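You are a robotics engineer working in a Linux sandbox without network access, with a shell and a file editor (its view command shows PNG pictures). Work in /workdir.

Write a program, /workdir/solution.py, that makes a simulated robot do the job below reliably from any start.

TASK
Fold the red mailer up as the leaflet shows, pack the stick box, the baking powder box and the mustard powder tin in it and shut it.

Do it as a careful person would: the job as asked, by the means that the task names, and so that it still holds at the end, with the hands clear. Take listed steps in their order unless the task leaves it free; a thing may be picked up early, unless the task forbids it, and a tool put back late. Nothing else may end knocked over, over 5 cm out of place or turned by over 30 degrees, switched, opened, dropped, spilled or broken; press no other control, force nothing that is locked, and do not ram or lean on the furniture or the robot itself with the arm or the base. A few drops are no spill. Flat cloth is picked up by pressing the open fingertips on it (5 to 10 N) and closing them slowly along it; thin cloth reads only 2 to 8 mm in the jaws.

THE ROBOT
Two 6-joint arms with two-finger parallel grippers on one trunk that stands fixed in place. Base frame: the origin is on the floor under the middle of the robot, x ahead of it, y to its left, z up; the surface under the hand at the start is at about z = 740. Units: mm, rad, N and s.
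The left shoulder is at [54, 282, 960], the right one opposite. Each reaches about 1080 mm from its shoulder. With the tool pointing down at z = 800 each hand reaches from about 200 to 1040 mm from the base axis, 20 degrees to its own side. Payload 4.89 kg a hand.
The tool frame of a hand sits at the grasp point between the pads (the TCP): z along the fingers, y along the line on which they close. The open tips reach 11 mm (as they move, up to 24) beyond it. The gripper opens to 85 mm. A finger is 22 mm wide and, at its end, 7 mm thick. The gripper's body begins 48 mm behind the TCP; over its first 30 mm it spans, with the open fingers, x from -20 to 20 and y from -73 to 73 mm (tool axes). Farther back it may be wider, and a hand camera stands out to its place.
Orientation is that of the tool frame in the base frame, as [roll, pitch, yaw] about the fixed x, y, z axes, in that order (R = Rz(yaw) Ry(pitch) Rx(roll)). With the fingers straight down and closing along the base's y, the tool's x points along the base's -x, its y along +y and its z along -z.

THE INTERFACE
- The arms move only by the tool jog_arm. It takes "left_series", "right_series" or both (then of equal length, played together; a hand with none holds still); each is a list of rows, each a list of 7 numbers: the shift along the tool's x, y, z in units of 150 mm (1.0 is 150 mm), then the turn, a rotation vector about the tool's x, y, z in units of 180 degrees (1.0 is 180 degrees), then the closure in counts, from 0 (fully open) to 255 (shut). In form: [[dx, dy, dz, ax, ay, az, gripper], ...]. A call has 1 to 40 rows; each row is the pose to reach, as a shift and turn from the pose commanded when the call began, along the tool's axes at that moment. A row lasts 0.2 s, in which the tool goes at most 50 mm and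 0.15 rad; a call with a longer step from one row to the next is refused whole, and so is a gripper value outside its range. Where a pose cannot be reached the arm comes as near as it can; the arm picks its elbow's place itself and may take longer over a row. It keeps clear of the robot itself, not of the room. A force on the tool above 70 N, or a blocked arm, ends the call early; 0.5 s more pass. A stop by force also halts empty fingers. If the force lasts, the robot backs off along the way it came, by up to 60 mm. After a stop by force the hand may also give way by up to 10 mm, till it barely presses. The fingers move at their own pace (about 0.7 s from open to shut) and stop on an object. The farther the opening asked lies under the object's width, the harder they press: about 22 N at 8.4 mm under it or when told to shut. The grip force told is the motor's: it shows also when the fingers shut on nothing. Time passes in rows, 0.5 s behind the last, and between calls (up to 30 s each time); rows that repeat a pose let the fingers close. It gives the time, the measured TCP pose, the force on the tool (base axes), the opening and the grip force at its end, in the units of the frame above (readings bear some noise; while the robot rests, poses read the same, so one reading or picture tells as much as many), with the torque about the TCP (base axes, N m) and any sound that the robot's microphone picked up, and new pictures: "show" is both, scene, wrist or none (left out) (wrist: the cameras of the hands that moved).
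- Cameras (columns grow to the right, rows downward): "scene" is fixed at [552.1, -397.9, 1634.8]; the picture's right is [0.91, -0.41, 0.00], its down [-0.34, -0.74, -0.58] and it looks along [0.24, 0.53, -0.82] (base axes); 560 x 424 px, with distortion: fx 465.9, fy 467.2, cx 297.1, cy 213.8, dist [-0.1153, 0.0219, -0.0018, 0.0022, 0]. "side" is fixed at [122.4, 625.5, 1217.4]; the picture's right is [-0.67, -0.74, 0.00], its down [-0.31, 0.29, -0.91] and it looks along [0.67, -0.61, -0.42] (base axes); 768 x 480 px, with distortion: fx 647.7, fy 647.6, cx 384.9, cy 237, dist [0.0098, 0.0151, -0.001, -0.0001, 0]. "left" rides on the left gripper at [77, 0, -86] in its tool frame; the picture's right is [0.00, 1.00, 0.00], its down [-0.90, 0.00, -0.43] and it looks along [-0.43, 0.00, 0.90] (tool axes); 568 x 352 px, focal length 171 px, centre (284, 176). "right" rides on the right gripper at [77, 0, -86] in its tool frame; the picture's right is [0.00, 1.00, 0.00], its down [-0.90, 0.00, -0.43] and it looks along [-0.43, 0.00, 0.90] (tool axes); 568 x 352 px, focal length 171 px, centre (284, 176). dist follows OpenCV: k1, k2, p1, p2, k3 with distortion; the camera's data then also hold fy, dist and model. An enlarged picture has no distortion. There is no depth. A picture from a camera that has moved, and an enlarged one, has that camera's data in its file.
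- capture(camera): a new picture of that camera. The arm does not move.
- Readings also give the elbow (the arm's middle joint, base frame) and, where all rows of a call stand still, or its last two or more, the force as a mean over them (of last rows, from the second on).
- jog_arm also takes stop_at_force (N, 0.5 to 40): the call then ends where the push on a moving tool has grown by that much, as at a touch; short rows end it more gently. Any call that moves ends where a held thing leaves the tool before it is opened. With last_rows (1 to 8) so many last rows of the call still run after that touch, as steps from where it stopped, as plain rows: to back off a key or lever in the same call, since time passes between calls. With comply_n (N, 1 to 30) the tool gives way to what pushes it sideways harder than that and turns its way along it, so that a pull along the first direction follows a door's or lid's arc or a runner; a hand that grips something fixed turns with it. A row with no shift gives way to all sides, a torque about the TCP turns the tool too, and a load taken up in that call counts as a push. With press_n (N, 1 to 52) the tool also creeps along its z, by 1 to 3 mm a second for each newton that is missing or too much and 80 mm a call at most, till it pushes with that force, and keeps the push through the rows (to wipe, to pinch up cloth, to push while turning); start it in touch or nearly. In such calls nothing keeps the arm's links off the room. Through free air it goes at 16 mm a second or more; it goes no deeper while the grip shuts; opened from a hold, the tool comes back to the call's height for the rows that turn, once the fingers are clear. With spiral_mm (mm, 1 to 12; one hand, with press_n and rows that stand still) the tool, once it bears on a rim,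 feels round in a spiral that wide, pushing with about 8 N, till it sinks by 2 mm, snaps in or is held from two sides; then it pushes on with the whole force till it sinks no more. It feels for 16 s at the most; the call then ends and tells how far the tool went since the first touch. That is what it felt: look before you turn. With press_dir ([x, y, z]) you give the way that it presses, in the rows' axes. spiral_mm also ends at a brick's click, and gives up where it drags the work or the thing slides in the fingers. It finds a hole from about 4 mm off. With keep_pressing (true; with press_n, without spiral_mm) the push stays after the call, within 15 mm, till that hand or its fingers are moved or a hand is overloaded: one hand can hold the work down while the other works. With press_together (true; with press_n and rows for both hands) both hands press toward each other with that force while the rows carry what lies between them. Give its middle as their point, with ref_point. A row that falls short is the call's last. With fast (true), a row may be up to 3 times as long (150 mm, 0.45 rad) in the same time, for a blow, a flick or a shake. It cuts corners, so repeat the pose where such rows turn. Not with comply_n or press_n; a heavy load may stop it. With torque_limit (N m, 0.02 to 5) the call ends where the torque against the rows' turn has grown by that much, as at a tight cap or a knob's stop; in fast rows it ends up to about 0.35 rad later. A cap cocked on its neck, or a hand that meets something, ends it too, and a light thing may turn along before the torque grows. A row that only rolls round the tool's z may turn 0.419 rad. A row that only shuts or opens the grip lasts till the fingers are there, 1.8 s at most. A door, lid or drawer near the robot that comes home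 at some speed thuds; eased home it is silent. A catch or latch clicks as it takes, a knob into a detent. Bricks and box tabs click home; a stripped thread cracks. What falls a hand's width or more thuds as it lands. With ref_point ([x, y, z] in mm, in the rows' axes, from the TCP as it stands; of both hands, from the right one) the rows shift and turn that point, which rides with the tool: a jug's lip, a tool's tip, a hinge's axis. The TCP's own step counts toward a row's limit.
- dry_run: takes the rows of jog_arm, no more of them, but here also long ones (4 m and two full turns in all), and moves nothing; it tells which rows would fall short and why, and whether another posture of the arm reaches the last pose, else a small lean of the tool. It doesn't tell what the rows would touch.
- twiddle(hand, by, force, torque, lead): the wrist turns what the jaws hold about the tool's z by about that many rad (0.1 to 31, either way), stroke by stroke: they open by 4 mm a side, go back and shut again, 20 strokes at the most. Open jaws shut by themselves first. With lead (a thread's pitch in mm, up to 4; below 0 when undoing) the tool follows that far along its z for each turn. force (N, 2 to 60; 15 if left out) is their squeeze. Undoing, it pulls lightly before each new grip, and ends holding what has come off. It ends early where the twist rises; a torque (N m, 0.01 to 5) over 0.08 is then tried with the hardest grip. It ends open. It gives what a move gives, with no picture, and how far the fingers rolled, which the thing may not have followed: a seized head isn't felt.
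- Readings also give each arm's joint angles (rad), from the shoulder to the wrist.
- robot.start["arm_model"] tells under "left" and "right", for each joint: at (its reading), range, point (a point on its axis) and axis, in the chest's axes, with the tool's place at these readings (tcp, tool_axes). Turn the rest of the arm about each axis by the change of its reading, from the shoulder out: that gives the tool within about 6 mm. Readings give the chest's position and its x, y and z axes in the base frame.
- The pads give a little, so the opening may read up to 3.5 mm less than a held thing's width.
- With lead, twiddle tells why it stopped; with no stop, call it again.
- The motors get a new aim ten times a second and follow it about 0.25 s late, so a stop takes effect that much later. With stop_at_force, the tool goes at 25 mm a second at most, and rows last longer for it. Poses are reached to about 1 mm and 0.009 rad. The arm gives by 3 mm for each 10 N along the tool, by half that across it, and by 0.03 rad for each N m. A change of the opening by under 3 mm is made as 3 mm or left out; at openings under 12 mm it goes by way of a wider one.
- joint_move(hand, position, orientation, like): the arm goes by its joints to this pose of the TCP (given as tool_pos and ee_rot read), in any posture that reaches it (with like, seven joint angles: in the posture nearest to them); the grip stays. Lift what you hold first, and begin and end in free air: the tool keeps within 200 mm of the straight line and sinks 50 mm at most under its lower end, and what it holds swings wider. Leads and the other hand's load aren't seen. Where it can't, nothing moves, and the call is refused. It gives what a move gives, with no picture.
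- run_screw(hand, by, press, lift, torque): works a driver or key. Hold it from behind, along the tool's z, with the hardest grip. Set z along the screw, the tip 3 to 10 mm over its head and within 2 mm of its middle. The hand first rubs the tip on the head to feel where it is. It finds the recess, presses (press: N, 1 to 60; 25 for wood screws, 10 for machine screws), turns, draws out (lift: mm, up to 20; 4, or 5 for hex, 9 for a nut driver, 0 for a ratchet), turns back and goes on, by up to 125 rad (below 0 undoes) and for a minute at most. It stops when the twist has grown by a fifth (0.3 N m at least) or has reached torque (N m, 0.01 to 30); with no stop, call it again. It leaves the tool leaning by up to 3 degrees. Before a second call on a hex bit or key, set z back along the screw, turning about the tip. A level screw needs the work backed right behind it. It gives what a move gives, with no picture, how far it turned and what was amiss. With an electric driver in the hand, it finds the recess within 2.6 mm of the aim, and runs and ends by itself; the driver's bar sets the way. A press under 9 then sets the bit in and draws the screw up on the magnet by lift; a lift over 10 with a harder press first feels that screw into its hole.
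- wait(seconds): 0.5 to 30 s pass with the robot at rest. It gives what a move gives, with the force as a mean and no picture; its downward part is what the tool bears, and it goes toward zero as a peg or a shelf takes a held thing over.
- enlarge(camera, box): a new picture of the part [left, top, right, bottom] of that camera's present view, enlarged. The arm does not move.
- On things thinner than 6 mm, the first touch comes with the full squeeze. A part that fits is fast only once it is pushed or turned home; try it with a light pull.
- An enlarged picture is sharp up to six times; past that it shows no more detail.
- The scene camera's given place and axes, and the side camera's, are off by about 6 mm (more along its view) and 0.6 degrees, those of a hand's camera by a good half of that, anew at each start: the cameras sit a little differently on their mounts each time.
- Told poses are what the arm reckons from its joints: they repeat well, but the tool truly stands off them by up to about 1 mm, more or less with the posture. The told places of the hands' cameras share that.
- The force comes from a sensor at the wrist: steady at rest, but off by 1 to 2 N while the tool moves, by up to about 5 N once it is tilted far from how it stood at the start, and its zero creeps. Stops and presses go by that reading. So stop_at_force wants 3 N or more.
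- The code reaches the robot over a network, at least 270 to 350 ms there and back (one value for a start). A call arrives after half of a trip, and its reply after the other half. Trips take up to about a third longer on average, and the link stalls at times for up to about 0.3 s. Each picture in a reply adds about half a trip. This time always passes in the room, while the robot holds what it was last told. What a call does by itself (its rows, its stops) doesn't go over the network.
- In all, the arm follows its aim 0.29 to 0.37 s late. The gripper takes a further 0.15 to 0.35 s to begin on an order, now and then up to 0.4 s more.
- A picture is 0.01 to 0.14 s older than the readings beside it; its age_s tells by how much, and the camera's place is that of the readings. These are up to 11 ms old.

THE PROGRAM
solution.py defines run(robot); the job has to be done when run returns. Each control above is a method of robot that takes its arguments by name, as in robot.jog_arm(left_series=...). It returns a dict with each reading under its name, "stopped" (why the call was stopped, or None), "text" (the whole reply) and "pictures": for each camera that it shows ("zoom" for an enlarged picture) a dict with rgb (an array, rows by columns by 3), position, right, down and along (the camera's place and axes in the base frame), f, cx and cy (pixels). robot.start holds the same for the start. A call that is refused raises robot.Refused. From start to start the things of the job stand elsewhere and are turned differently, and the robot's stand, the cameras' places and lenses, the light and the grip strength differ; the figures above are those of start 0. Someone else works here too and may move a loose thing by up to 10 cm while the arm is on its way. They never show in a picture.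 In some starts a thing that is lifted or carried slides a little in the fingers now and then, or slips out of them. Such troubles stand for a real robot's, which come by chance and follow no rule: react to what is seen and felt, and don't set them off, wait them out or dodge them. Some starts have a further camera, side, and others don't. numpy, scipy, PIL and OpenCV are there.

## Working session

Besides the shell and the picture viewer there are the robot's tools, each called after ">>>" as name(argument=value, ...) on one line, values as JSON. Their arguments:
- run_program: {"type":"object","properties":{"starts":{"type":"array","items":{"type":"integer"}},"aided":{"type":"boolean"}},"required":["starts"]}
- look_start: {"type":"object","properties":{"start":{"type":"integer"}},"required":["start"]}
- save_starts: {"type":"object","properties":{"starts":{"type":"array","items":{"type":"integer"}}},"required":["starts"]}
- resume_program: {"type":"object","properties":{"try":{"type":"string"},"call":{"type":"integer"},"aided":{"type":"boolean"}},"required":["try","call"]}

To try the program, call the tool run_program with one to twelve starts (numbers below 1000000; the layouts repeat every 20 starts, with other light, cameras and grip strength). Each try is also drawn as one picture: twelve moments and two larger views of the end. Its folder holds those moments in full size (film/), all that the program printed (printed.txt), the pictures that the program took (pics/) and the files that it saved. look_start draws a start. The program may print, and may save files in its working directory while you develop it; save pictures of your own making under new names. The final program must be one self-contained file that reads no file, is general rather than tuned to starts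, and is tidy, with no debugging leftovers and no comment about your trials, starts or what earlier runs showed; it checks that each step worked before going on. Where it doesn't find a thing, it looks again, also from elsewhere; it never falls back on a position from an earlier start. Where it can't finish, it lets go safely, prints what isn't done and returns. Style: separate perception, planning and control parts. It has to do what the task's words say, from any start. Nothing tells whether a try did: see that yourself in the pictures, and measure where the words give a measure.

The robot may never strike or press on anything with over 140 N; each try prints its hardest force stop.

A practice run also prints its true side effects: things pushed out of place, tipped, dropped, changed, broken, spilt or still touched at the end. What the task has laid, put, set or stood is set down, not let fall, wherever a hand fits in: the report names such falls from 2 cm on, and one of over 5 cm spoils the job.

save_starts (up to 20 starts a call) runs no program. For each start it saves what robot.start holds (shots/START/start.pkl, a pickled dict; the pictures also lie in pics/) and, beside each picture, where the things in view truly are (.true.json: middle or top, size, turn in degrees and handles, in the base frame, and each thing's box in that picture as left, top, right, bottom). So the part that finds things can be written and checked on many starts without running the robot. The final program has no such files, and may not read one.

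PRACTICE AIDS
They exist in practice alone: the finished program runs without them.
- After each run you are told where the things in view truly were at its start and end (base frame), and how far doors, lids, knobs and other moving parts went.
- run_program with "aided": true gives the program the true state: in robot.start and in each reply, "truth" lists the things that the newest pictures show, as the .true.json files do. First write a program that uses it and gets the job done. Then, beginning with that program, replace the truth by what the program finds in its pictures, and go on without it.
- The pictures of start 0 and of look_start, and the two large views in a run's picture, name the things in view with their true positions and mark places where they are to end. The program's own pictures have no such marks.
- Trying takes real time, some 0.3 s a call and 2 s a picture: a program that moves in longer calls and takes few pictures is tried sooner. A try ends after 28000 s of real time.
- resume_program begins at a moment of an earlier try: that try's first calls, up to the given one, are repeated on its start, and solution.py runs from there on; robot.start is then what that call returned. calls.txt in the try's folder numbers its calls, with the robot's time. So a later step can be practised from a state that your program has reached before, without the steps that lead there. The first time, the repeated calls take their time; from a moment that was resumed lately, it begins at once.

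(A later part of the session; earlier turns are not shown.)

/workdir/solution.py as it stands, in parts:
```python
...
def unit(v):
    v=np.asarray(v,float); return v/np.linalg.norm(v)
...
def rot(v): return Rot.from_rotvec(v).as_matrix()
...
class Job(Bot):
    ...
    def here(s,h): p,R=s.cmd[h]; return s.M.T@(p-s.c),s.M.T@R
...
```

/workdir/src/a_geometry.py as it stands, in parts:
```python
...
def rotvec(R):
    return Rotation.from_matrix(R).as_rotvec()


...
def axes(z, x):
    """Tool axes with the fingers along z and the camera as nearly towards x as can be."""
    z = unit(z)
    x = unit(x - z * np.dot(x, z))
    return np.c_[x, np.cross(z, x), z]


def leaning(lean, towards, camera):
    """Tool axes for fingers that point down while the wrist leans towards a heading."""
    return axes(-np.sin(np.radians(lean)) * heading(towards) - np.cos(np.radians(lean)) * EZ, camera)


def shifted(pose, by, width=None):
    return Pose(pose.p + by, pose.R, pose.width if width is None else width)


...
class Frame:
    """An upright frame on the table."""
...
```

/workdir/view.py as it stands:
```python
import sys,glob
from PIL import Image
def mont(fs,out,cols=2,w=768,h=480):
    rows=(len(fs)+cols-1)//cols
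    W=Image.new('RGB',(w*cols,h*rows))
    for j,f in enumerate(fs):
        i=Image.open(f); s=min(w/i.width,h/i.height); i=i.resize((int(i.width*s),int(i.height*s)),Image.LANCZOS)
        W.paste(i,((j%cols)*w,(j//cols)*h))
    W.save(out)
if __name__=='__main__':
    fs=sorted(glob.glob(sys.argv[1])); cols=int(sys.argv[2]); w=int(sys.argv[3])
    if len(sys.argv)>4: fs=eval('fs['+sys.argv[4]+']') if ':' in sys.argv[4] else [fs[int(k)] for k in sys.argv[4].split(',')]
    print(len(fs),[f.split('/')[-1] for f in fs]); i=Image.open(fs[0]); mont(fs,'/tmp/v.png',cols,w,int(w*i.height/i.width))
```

```bash
cd /workdir && cat > src/c_arm.py <<'E'
# ======================================================================================
# Model of the arms and grippers
# ======================================================================================

HANDS = {1: "right", -1: "left"}  # by the side of the mailer that each works on, with the lid away from the robot
MAX_OPENING = 85.0
CAMERA_PLACE = vec(77, 0, -86)  # in the tool frame
CAMERA_AXES = np.array([EY, unit([-0.9, 0, -0.43]), unit([-0.43, 0, 0.9])])  # its right, down and along
GRIPPER_BALLS = np.array([(0, 0, 5, 16), (0, 0, -20, 22), (0, 38, -55, 28), (0, -38, -55, 28), (0, 0, -80, 40),
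                          (80, 0, -97, 34), (-45, 0, -152, 28)], float)


def other(hand):
    return "left" if hand == "right" else "right"


def tip_reach(width):
    """How far the fingertips stand beyond the TCP at this opening."""
    return np.sqrt(57.5 ** 2 - (width / 2 - 5.5) ** 2) - 33


def tip_corners(width):
    """The corners of both fingertips, from the middle between them, in tool axes."""
    return np.array([(x, side * (width / 2 + y), z) for x in (-11, 11) for side in (1, -1)
                     for y, z in ((0, 0), (4.5, 0), (7, -6))])


class Arm:
    """A six-joint arm with three parallel joints, with the elbow up."""

    def __init__(self, model, chest):
        point = np.array(model["point"]) + chest
        self.foot = point[0]
        self.inward = -np.sign(self.foot[1])
        across = unit(model["axis"][1]) * self.inward
        self.offsets = (point[[1, 3, 5]] - self.foot) @ across
        flat = point - np.outer((point - self.foot) @ across, across)
        self.upper, self.fore = np.linalg.norm(flat[3] - flat[1]), np.linalg.norm(flat[4] - flat[3])
        self.wrist = np.linalg.norm(point[6] - point[5] - unit(model["axis"][6]) * ((point[6] - point[5]) @ unit(model["axis"][6])))
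        self.hand = (np.array(model["tcp"]) + chest - point[5]) @ unit(model["tool_axes"][2])
        self.max_spin = model["range"][6][1]

    def wrist_axes(self, p, z):
        """The wrist's centre, the parallel joints' axis and the fifth joint's axis."""
        centre = p - self.hand * z
        d = centre - self.foot
        swing = np.arctan2(d[1], d[0]) - self.inward * np.arcsin(min(1, self.offsets[2] / np.hypot(d[0], d[1])))
        across = vec(-np.sin(swing), np.cos(swing), 0)
        return centre, across, unit(np.cross(z, across))

    def spin(self, pose):
        """The angle of the last joint."""
        fifth = self.wrist_axes(pose.p, pose.R[:, 2])[2]
        return np.arctan2(fifth @ pose.R[:, 1], -fifth @ pose.R[:, 0])

    def with_spin(self, p, z, spin):
        return axes(z, -self.wrist_axes(p, z)[2]) @ rot(EZ * spin)

    def margin(self, pose):
        """Roughly by how many mm the pose lies inside what the arm can do; below zero it can't."""
        centre, across, fifth = self.wrist_axes(pose.p, pose.R[:, 2])
        span = np.linalg.norm(centre - self.wrist * fifth - self.foot - self.inward * self.offsets[2] * across)
        return min(self.upper + self.fore - 8 - span, span - 200, 300 * (self.max_spin - 0.1 - abs(self.spin(pose))),
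                   300 * (0.95 - abs(across @ pose.R[:, 2])))

    def balls(self, pose):
        """Balls (x, y, z, radius) that cover the arm and its gripper."""
        centre, across, fifth = self.wrist_axes(pose.p, pose.R[:, 2])
        shoulder, forearm, wrist = (self.inward * offset * across for offset in self.offsets)
        reach = centre - self.wrist * fifth - wrist - self.foot
        span = np.linalg.norm(reach)
        along = (span ** 2 + self.upper ** 2 - self.fore ** 2) / (2 * span)
        elbow = self.foot + (along * reach + np.sqrt(max(self.upper ** 2 - along ** 2, 0)) * np.cross(reach, across)) / span
        links = [(self.foot + shoulder, elbow + shoulder, 60), (elbow + forearm, self.foot + reach + forearm, 46),
                 (self.foot + reach + forearm, self.foot + reach + wrist, 46),
                 (self.foot + reach + wrist - 15 * fifth, centre, 44), (centre - 15 * pose.R[:, 2], pose.p - 110 * pose.R[:, 2], 42)]
        arm = [np.c_[np.linspace(a, b, 8), np.full(8, radius)] for a, b, radius in links]
        return np.vstack(arm + [np.c_[pose.p + GRIPPER_BALLS[:, :3] @ pose.R.T, GRIPPER_BALLS[:, 3]]])


def gap(balls, others):
    return (np.linalg.norm(balls[:, None, :3] - others[:, :3], axis=-1) - balls[:, None, 3] - others[:, 3]).min()


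E
cat > src/f_control.py <<'E'
# ======================================================================================
# Control
# ======================================================================================

class Trouble(Exception):
    """A step didn't work."""


class Hands:
    """Moves the two hands along poses given in the base frame, and takes their pictures."""

    def __init__(self, robot):
        self.robot, self.readings = robot, dict(robot.start)
        self.arms = {hand: Arm(model, robot.start["chest position"]) for hand, model in robot.start["arm_model"].items()}
        self.aim = {hand: self.measured(hand)._replace(width=min(self.opening(hand), MAX_OPENING)) for hand in self.arms}
        self.clicks = 0

    def measured(self, hand):
        R = Rotation.from_euler("xyz", self.readings[hand + "_ee_rot"]).as_matrix()
        return Pose(vec(*self.readings[hand + "_tool_pos"]), R)

    def force(self, hand):
        return vec(*self.readings[hand + "_wrist_force"])

    def opening(self, hand):
        return self.readings[hand + "_gripper_width"]

    def sync(self, hand):
        """Go on from where the hand really is."""
        self.aim[hand] = self.measured(hand)._replace(width=self.aim[hand].width)

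    def _rows(self, paths, step, turn):
        """The paths cut into rows that are short enough, with the opening changing evenly on the way."""
        last, rows = {hand: self.aim[hand] for hand in paths}, []
        for poses in zip(*paths.values()):
            ends = {hand: pose if pose.width is not None else pose._replace(width=last[hand].width)
                    for hand, pose in zip(paths, poses)}
            turns = {hand: rotvec(last[hand].R.T @ ends[hand].R) for hand in paths}
            count = int(np.ceil(max(max(np.linalg.norm(ends[hand].p - last[hand].p) / step,
                                        np.linalg.norm(turns[hand]) / turn, 1) for hand in paths) - 1e-6))
            for t in np.arange(1, count + 1) / count:
                rows.append({hand: Pose(a.p + t * (ends[hand].p - a.p), a.R @ rot(t * turns[hand]),
                                        a.width + t * (ends[hand].width - a.width)) for hand, a in last.items()})
            last = ends
        return rows

    def _distance(self, row):
        return max(np.linalg.norm(pose.p - self.aim[hand].p) + 200 * np.linalg.norm(rotvec(pose.R.T @ self.aim[hand].R))
                   + abs(pose.width - self.opening(hand)) / 4 for hand, pose in row.items())

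    def follow(self, paths, step=40, turn=0.14, **options):
        """Play paths ({hand: poses}) together. Tells whether a touch that was asked for ended them."""
        rows, interruptions = self._rows(paths, step, turn), 0
        while rows:
            batch = rows[:40]
            while any(np.linalg.norm(rotvec(self.aim[hand].R.T @ row[hand].R)) > 2.8 for row in batch for hand in row):
                batch = batch[:-1]
            series = {}
            for hand in paths:
                start = self.aim[hand]
                series[hand + "_series"] = [[*map(float, (row[hand].p - start.p) @ start.R / 150),
                                             *map(float, rotvec(start.R.T @ row[hand].R) / np.pi),
                                             int(round(np.clip(255 - 3 * row[hand].width, 0, 255)))] for row in batch]
            reply = self.robot.jog_arm(**series, **options)
            self.readings.update(reply)
            self.clicks += sum(line.count("click") for line in reply["text"].splitlines() if line.startswith("heard"))
            self.aim.update(batch[-1])
            rows, stop, short = rows[len(batch):], reply["stopped"], "short by" in reply["text"]
            if stop or short or "press_n" in options:
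                for hand in paths:
                    self.sync(hand)
            if stop and "left the tool" in stop and interruptions < 4:
                # Card that springs off the fingers ends a call like a thing that is lost: go on from here.
                interruptions += 1
                reached = min(range(len(batch)), key=lambda i: self._distance(batch[i]))
                for hand in paths:
                    self.aim[hand] = self.aim[hand]._replace(width=batch[reached][hand].width)
                rest = batch[min(reached + 1, len(batch) - 1):] + rows
                rows = self._rows({hand: [row[hand] for row in rest] for hand in paths}, step, turn)
            elif stop and "as was asked" in stop:
                return True
            elif stop:
                raise Trouble(stop)
            elif short and self._distance({hand: pose._replace(width=self.opening(hand)) for hand, pose in batch[-1].items()}) > 15:
                raise Trouble("a pose is out of reach")
        return False

    def move(self, hand, *poses, **options):
        return self.follow({hand: poses}, **options)

    def set_opening(self, hand, width):
        self.move(hand, *[self.aim[hand]._replace(width=width)] * 2)

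    def press(self, hand, newtons, direction=-EZ, rows=4, width=None, by=np.zeros(3), **options):
        pose = shifted(self.aim[hand], by, width)
        self.move(hand, *[pose] * rows, press_n=newtons, press_dir=list(map(float, unit(direction) @ pose.R)), **options)

    def route(self, hand, goal, height=0):
        """Poses that lead up to a height, across with the last joint staying in its range, and down to the goal."""
        arm, start = self.arms[hand], self.aim[hand]
        a, b = (Pose(vec(*pose.p[:2], max(pose.p[2], height)), pose.R) for pose in (start, goal))
        across = []
        for t in np.linspace(0, 1, 9)[1:]:
            p, z = a.p + t * (b.p - a.p), unit((1 - t) * a.R[:, 2] + t * b.R[:, 2])
            width = None if goal.width is None else start.width + min(1, 2 * t) * (goal.width - start.width)
            across.append(Pose(p, arm.with_spin(p, z, (1 - t) * arm.spin(a) + t * arm.spin(b)), width))
        return [a] + across + [goal]

    def fly(self, hand, goal, height=0, **options):
        self.move(hand, *self.route(hand, goal, height), **{"step": 45, **options})

    def fly_both(self, goals, height=0):
        self.follow({hand: self.route(hand, goal, height) for hand, goal in goals.items()}, step=45)

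    def picture(self, hand, points=None):
        """A picture from a hand's camera, of all that it sees or enlarged to what holds these points."""
        pose = self.measured(hand)
        height, width = self.readings["size"]
        box = np.array([0, 0, width, height], float)
        if points is not None:
            seen = ((points - pose.p) @ pose.R - CAMERA_PLACE) @ CAMERA_AXES.T
            pixels = self.readings["f"] * seen[:, :2] / np.maximum(seen[:, 2:], 30) + box[2:] / 2
            low, high = np.clip(pixels.min(0), 0, box[2:]), np.clip(pixels.max(0), 0, box[2:])
            half = box[2:] / 2 * np.clip(((high - low + 16) / box[2:]).max(), 0.2, 1)
            middle = np.clip((low + high) / 2, half, box[2:] - half)
            box = np.r_[middle - half, middle + half]
        return self.robot.enlarge(camera=hand, box=[int(v) for v in box])["pictures"]["zoom"], pose


E
sed -i 's/        self.clicks = 0/        self.clicks = 0\n        self.readings.update(size=robot.start["pictures"]["left"]["rgb"].shape[:2], f=robot.start["pictures"]["left"]["f"])/' src/f_control.py
cat > exp.py <<'E'
import pickle
def gaze(target,R,dist):
    return Pose(target-dist*(R@unit([-.18,0,1]))-R@CAMERA_PLACE,R,MAX_OPENING)
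def run(robot):
    b=Hands(robot); D=[]; T={t['name']:t for t in robot.start['truth']}; m=T['red mailer']; F=Frame([*m['centre'][:2],740],np.radians(m['yaw']))
    def shot(h,pts,tag):
        P,pose=b.picture(h,pts); D.append(dict(P,hand=h,tag=tag,tool=tuple(pose)))
    DOWN=leaning(0,0,-EX)
    for x in (520,740):
        b.fly_both({'left':Pose(vec(x,260,1180),DOWN),'right':Pose(vec(x,-260,1180),DOWN)})
        for h in ('left','right'): shot(h,None,'survey')
    out=F.point([(-240,-55,0),(240,-55,0),(240,55,0),(-240,55,0),(150,-123,0),(-150,-123,0),(85,297,0),(-85,297,0),(150,207,0),(-150,207,0)])
    for h,s in (('right',-1),('left',1)):
        b.fly(other(h),Pose(vec(450,-s*520,1150),DOWN))
        for tilt,az,x in ((0,0,-EX),(30,90*s,-EX),(5,180,s*EY),(35,180,s*EY),(10,180,-s*EY),(35,180,-s*EY),(30,180,-EX)):
            P=gaze(F.point((0,60,0)),leaning(tilt,az,x),360)
            if b.arms[h].margin(P)<0: print('skip',h,tilt,az); continue
            b.fly(h,P); shot(h,out,'cal')
        if h=='right' and abs(F.origin[1]+41)<3:
            for X in (-150,0,150):
                for Y in (-50,70,220):
                    b.fly(h,gaze(F.point((X,Y,0)),DOWN,220)); shot(h,F.point([(X+a,Y+c,0) for a in(-100,100) for c in (-70,70)]),'near')
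    pickle.dump((D,F.origin,F.yaw),open('data.pkl','wb'))
E
cat src/a_*.py src/c_*.py src/f_*.py exp.py > solution.py
python3 - <<'E'
exec(open('/workdir/solution.py').read())
S=pickle.load(open('/workdir/shots/3/start.pkl','rb'))
class R: start=S
b=Hands(R)
for h,a in b.arms.items():
    print(vars(a)); P=b.measured(h); print(a.spin(P),S[h+'_joint angles'],a.margin(P),a.balls(P)[8],S[h+'_elbow'],np.abs(a.with_spin(P.p,P.R[:,2],a.spin(P))-P.R).max())
E
```

```text
{'foot': array([ 59.8, 419.8, 959.9]), 'inward': np.float64(-1.0), 'offsets': array([138.00767429,   7.02000709, 134.05142428]), 'upper': np.float64(424.97370629296057), 'fore': np.float64(392.030175435095), 'wrist': np.float64(99.94019573154587), 'hand': np.float64(242.05679170993437), 'max_spin': 3.05433}
-0.07726102640568625 [0.077, 0.304, 0.0, 1.52, 1.824, 1.571, 0.079] 216.16140787840197 [ 185.73836544  403.2120793  1365.50609036   46.        ] [186.0, 403.0, 1366.0] 1.1102230246251565e-16
{'foot': array([  59.8, -420.2,  959.9]), 'inward': np.float64(1.0), 'offsets': array([137.9768095 ,   6.98709336, 134.04154842]), 'upper': np.float64(425.0067814333666), 'fore': np.float64(392.0131375082028), 'wrist': np.float64(99.9951399105393), 'hand': np.float64(242.05092853338135), 'max_spin': 3.05433}
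-0.15106984628161152 [-0.152, -0.084, 0.0, 2.016, 1.932, 1.571, -0.152] 237.25192496711423 [  25.96245256 -408.00248641 1383.43963779   46.        ] [25.8, -408.1, 1383.1] 2.220446049250313e-16
```

>>> run_program(starts=[3,14], aided=true)

```text
start 3: the program crashed; ended at 54 s after 27 calls; force stops 0; side effects: none; picture: runs/046_start3/film.png
truly, at the start (base frame, mm): red mailer middle [589.0, -41.0, 741.0], turned -79.0 degrees; stick box middle [727.0, 240.0, 749.0], turned 179.0 degrees; red mailer inside top [593.0, -40.0, 743.0], turned -79.0 degrees; baking powder box middle [676.0, -363.0, 749.0], turned -67.0 degrees; mustard powder tin middle [510.0, -275.0, 749.0], turned 58.0 degrees; red mailer right inner wall middle [627.0, -243.0, 741.0], turned to 0.0 degrees (shut 90.0, open 0.0); red mailer left inner wall middle [550.0, 160.0, 741.0], turned to 0.0 degrees (shut 90.0, open 0.0); red mailer right front ear middle [524.0, -176.0, 741.0], turned to -0.0 degrees (shut 90.0, open 0.0); red mailer left back ear middle [653.0, 94.0, 741.0], turned to 0.0 degrees (shut 90.0, open 0.0); red mailer right wall top middle [621.0, -207.0, 741.0], turned to 0.0 degrees (shut 90.0, open 0.0); red mailer left wall top middle [557.0, 125.0, 741.0], turned to 0.0 degrees (shut 90.0, open 0.0); red mailer left lid wing middle [743.0, 102.0, 741.0], turned to 0.0 degrees (shut 90.0, open 0.0); red mailer left outer wall middle [564.0, 89.0, 741.0], turned to -0.0 degrees (shut 90.0, open 0.0); red mailer right outer wall middle [614.0, -171.0, 741.0], turned to -0.0 degrees (shut 90.0, open 0.0); red mailer left front ear middle [479.0, 60.0, 741.0], turned to -0.0 degrees (shut 90.0, open 0.0); red mailer right back ear middle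 [698.0, -142.0, 741.0], turned to 0.0 degrees (shut 90.0, open 0.0)
truly, at the end (base frame, mm): red mailer middle [589.0, -41.0, 741.0], turned -79.0 degrees; stick box middle [727.0, 240.0, 749.0], turned 179.0 degrees; red mailer inside top [593.0, -40.0, 743.0], turned -79.0 degrees; baking powder box middle [676.0, -363.0, 749.0], turned -67.0 degrees; mustard powder tin middle [510.0, -275.0, 749.0], turned 58.0 degrees; red mailer left lid wing middle [743.0, 102.0, 741.0], turned to 0.0 degrees (shut 90.0, open 0.0); red mailer left back ear middle [653.0, 94.0, 741.0], turned to 0.0 degrees (shut 90.0, open 0.0); red mailer tuck flap middle [847.0, 9.0, 741.0], turned to -0.0 degrees (shut 90.0, open 0.0); red mailer lid middle [764.0, -7.0, 741.0], turned to -0.0 degrees (shut 90.0, open 0.0); red mailer back wall middle [677.0, -24.0, 741.0], turned to -0.0 degrees (shut 90.0, open 0.0); red mailer left outer wall middle [564.0, 89.0, 741.0], turned to -0.0 degrees (shut 90.0, open 0.0); red mailer left wall top middle [557.0, 125.0, 741.0], turned to 0.0 degrees (shut 90.0, open 0.0); red mailer left inner wall middle [550.0, 160.0, 741.0], turned to 0.0 degrees (shut 90.0, open 0.0); red mailer right lid wing middle [785.0, -117.0, 741.0], turned to 0.0 degrees (shut 90.0, open 0.0); red mailer right back ear middle [698.0, -142.0, 741.0], turned to 0.0 degrees (shut 90.0, open 0.0); mailer leaflet middle [1028.0, -76.0, 873.0], turned -88.0 degrees
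truly, parts that move: red mailer right inner wall turns from 90 (shut) to 0 (open) degrees: 0 at the start, 0 to 0 on the way, 0 at the end; red mailer left inner wall turns from 90 (shut) to 0 (open) degrees: 0 at the start, 0 to 0 on the way, 0 at the end; red mailer right front ear turns from 90 (shut) to 0 (open) degrees: -0 at the start, -0 to -0 on the way, -0 at the end; red mailer left back ear turns from 90 (shut) to 0 (open) degrees: 0 at the start, 0 to 0 on the way, 0 at the end; red mailer right wall top turns from 90 (shut) to 0 (open) degrees: 0 at the start, 0 to 0 on the way, 0 at the end; red mailer left wall top turns from 90 (shut) to 0 (open) degrees: 0 at the start, 0 to 0 on the way, 0 at the end; red mailer left lid wing turns from 90 (shut) to 0 (open) degrees: 0 at the start, 0 to 0 on the way, 0 at the end; red mailer left outer wall turns from 90 (shut) to 0 (open) degrees: -0 at the start, -0 to -0 on the way, -0 at the end
Traceback (most recent call last):
  File "solution.py", line 333, in run
    b.fly(h,gaze(F.point((X,Y,0)),DOWN,220)); shot(h,F.point([(X+a,Y+c,0) for a in(-100,100) for c in (-70,70)]),'near')
    ~~~~~^^^^^^^^^^^^^^^^^^^^^^^^^^^^^^^^^^^
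  File "solution.py", line 292, in fly
    self.move(hand, *self.route(hand, goal, height), **{"step": 45, **options})
    ~~~~~~~~~^^^^^^^^^^^^^^^^^^^^^^^^^^^^^^^^^^^^^^^^^^^^^^^^^^^^^^^^^^^^^^^^^^
  File "solution.py", line 271, in move
    return self.follow({hand: poses}, **options)
           ~~~~~~~~~~~^^^^^^^^^^^^^^^^^^^^^^^^^^
  File "solution.py", line 267, in follow
    raise Trouble("a pose is out of reach")
<run_path>.Trouble: a pose is out of reach

start 14: the program ran to its end; ended at 86 s after 38 calls; force stops 0; side effects: none; picture: runs/046_start14/film.png
truly, at the start (base frame, mm): red mailer middle [797.0, -51.0, 741.0], turned 106.0 degrees; stick box middle [818.0, 357.0, 749.0], turned 171.0 degrees; red mailer inside top [794.0, -52.0, 743.0], turned 106.0 degrees; baking powder box middle [817.0, -434.0, 749.0], turned 171.0 degrees; mustard powder tin middle [697.0, -380.0, 749.0], turned 0.0 degrees; red mailer right inner wall middle [742.0, 146.0, 741.0], turned to 0.0 degrees (shut 90.0, open 0.0); red mailer right wall top middle [752.0, 112.0, 741.0], turned to 0.0 degrees (shut 90.0, open 0.0); red mailer right outer wall middle [762.0, 76.0, 741.0], turned to -0.0 degrees (shut 90.0, open 0.0); red mailer left lid wing middle [656.0, -207.0, 741.0], turned to 0.0 degrees (shut 90.0, open 0.0); red mailer right back ear middle [680.0, 41.0, 741.0], turned to 0.0 degrees (shut 90.0, open 0.0); red mailer tuck flap middle [544.0, -122.0, 741.0], turned to -0.0 degrees (shut 90.0, open 0.0); red mailer right front ear middle [850.0, 88.0, 741.0], turned to -0.0 degrees (shut 90.0, open 0.0); red mailer right lid wing middle [595.0, 8.0, 741.0], turned to 0.0 degrees (shut 90.0, open 0.0); red mailer lid middle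 [626.0, -99.0, 741.0], turned to -0.0 degrees (shut 90.0, open 0.0); red mailer left back ear middle [745.0, -191.0, 741.0], turned to 0.0 degrees (shut 90.0, open 0.0); red mailer back wall middle [711.0, -75.0, 741.0], turned to -0.0 degrees (shut 90.0, open 0.0)
truly, at the end (base frame, mm): red mailer middle [797.0, -51.0, 741.0], turned 106.0 degrees; stick box middle [818.0, 357.0, 749.0], turned 171.0 degrees; red mailer inside top [794.0, -52.0, 743.0], turned 106.0 degrees; baking powder box middle [817.0, -434.0, 749.0], turned 171.0 degrees; mustard powder tin middle [697.0, -380.0, 749.0], turned 0.0 degrees; red mailer lid middle [626.0, -99.0, 741.0], turned to -0.0 degrees (shut 90.0, open 0.0); red mailer right lid wing middle [595.0, 8.0, 741.0], turned to 0.0 degrees (shut 90.0, open 0.0); red mailer tuck flap middle [544.0, -122.0, 741.0], turned to -0.0 degrees (shut 90.0, open 0.0); red mailer back wall middle [711.0, -75.0, 741.0], turned to -0.0 degrees (shut 90.0, open 0.0); red mailer right back ear middle [680.0, 41.0, 741.0], turned to 0.0 degrees (shut 90.0, open 0.0); red mailer left lid wing middle [656.0, -207.0, 741.0], turned to 0.0 degrees (shut 90.0, open 0.0); red mailer left back ear middle [745.0, -191.0, 741.0], turned to 0.0 degrees (shut 90.0, open 0.0); red mailer right outer wall middle [762.0, 76.0, 741.0], turned to -0.0 degrees (shut 90.0, open 0.0); red mailer right wall top middle [752.0, 112.0, 741.0], turned to 0.0 degrees (shut 90.0, open 0.0); red mailer left outer wall middle [833.0, -178.0, 741.0], turned to -0.0 degrees (shut 90.0, open 0.0); red mailer right inner wall middle [742.0, 146.0, 741.0], turned to 0.0 degrees (shut 90.0, open 0.0)
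truly, parts that move: red mailer right inner wall turns from 90 (shut) to 0 (open) degrees: 0 at the start, 0 to 0 on the way, 0 at the end; red mailer right wall top turns from 90 (shut) to 0 (open) degrees: 0 at the start, 0 to 0 on the way, 0 at the end; red mailer right outer wall turns from 90 (shut) to 0 (open) degrees: -0 at the start, -0 to -0 on the way, -0 at the end; red mailer left lid wing turns from 90 (shut) to 0 (open) degrees: 0 at the start, 0 to 0 on the way, 0 at the end; red mailer right back ear turns from 90 (shut) to 0 (open) degrees: 0 at the start, 0 to 0 on the way, 0 at the end; red mailer tuck flap turns from 90 (shut) to 0 (open) degrees: -0 at the start, -0 to -0 on the way, -0 at the end; red mailer right front ear turns from 90 (shut) to 0 (open) degrees: -0 at the start, -0 to -0 on the way, -0 at the end; red mailer right lid wing turns from 90 (shut) to 0 (open) degrees: 0 at the start, 0 to 0 on the way, 0 at the end
```

```bash
cd /workdir && python3 - <<'E'
import pickle,numpy as np,cv2,glob
f=glob.glob('runs/046_start14/**/data.pkl',recursive=True); print(f)
D,c,y=pickle.load(open(f[0],'rb'))
for d in D: print(d['hand'],d['tag'],d['rgb'].shape,d['f'],d['cx'],d['cy'],np.round(d['tool'][1].T@d['along'],3),np.round(d['tool'][1].T@(d['position']-d['tool'][0]),1))
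E
python3 view.py 'runs/046_start14/pics/*zoom.png' 4 480
```

```text
['runs/046_start14/data.pkl']
left survey (352, 568, 3) 171.0 284.0 176.0 [-0.431  0.001  0.903] [ 76.    0.1 -86. ]
right survey (352, 568, 3) 171.0 284.0 176.0 [-0.43   0.     0.903] [ 77.4   0.6 -85.8]
left survey (352, 568, 3) 171.0 284.0 176.0 [-0.433  0.     0.902] [ 76.5   0.3 -86.1]
right survey (352, 568, 3) 171.0 284.0 176.0 [-0.433 -0.     0.902] [ 77.4   0.9 -85.8]
right cal (352, 568, 3) 260.3 269.5 268.0 [-0.431  0.002  0.902] [ 77.1   0.2 -86. ]
right cal (352, 568, 3) 244.6 314.8 251.8 [-0.431  0.002  0.902] [ 77.3   0.3 -85.6]
right cal (352, 568, 3) 246.4 273.9 253.7 [-0.432 -0.002  0.902] [ 76.5   0.4 -85.5]
right cal (352, 568, 3) 245.2 222.3 252.4 [-0.431 -0.001  0.902] [ 76.7   0.5 -86. ]
right cal (352, 568, 3) 259.6 326.5 267.3 [-0.429  0.001  0.903] [ 77.2  -0.5 -86. ]
right cal (352, 568, 3) 249.6 363.6 257.0 [-0.428 -0.001  0.904] [ 77.5  -0.5 -85.9]
right cal (352, 568, 3) 299.7 291.0 308.5 [-0.43   0.001  0.903] [ 77.5   0.4 -86.4]
left cal (352, 568, 3) 259.6 268.8 267.3 [-0.431  0.     0.903] [ 76.3   0.1 -85.7]
left cal (352, 568, 3) 262.4 216.5 270.2 [-0.431  0.002  0.902] [ 76.1   0.1 -85.8]
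left cal (352, 568, 3) 258.2 317.2 265.9 [-0.429  0.001  0.903] [ 76.8   0.4 -86.1]
left cal (352, 568, 3) 249.0 361.2 256.3 [-0.429  0.001  0.903] [ 76.8   0.4 -85.6]
left cal (352, 568, 3) 248.3 264.4 255.7 [-0.432 -0.001  0.902] [ 76.7  -0.4 -86.4]
left cal (352, 568, 3) 245.8 221.4 253.1 [-0.432 -0.     0.902] [ 76.8  -0.3 -85.3]
left cal (352, 568, 3) 298.8 291.9 307.6 [-0.431  0.001  0.903] [ 76.4   0.2 -86.3]
18 ['002_zoom.png', '003_zoom.png', '006_zoom.png', '007_zoom.png', '011_zoom.png', '014_zoom.png', '017_zoom.png', '019_zoom.png', '023_zoom.png', '026_zoom.png', '029_zoom.png', '033_zoom.png', '036_zoom.png', '039_zoom.png', '041_zoom.png', '045_zoom.png', '048_zoom.png', '051_zoom.png']
```

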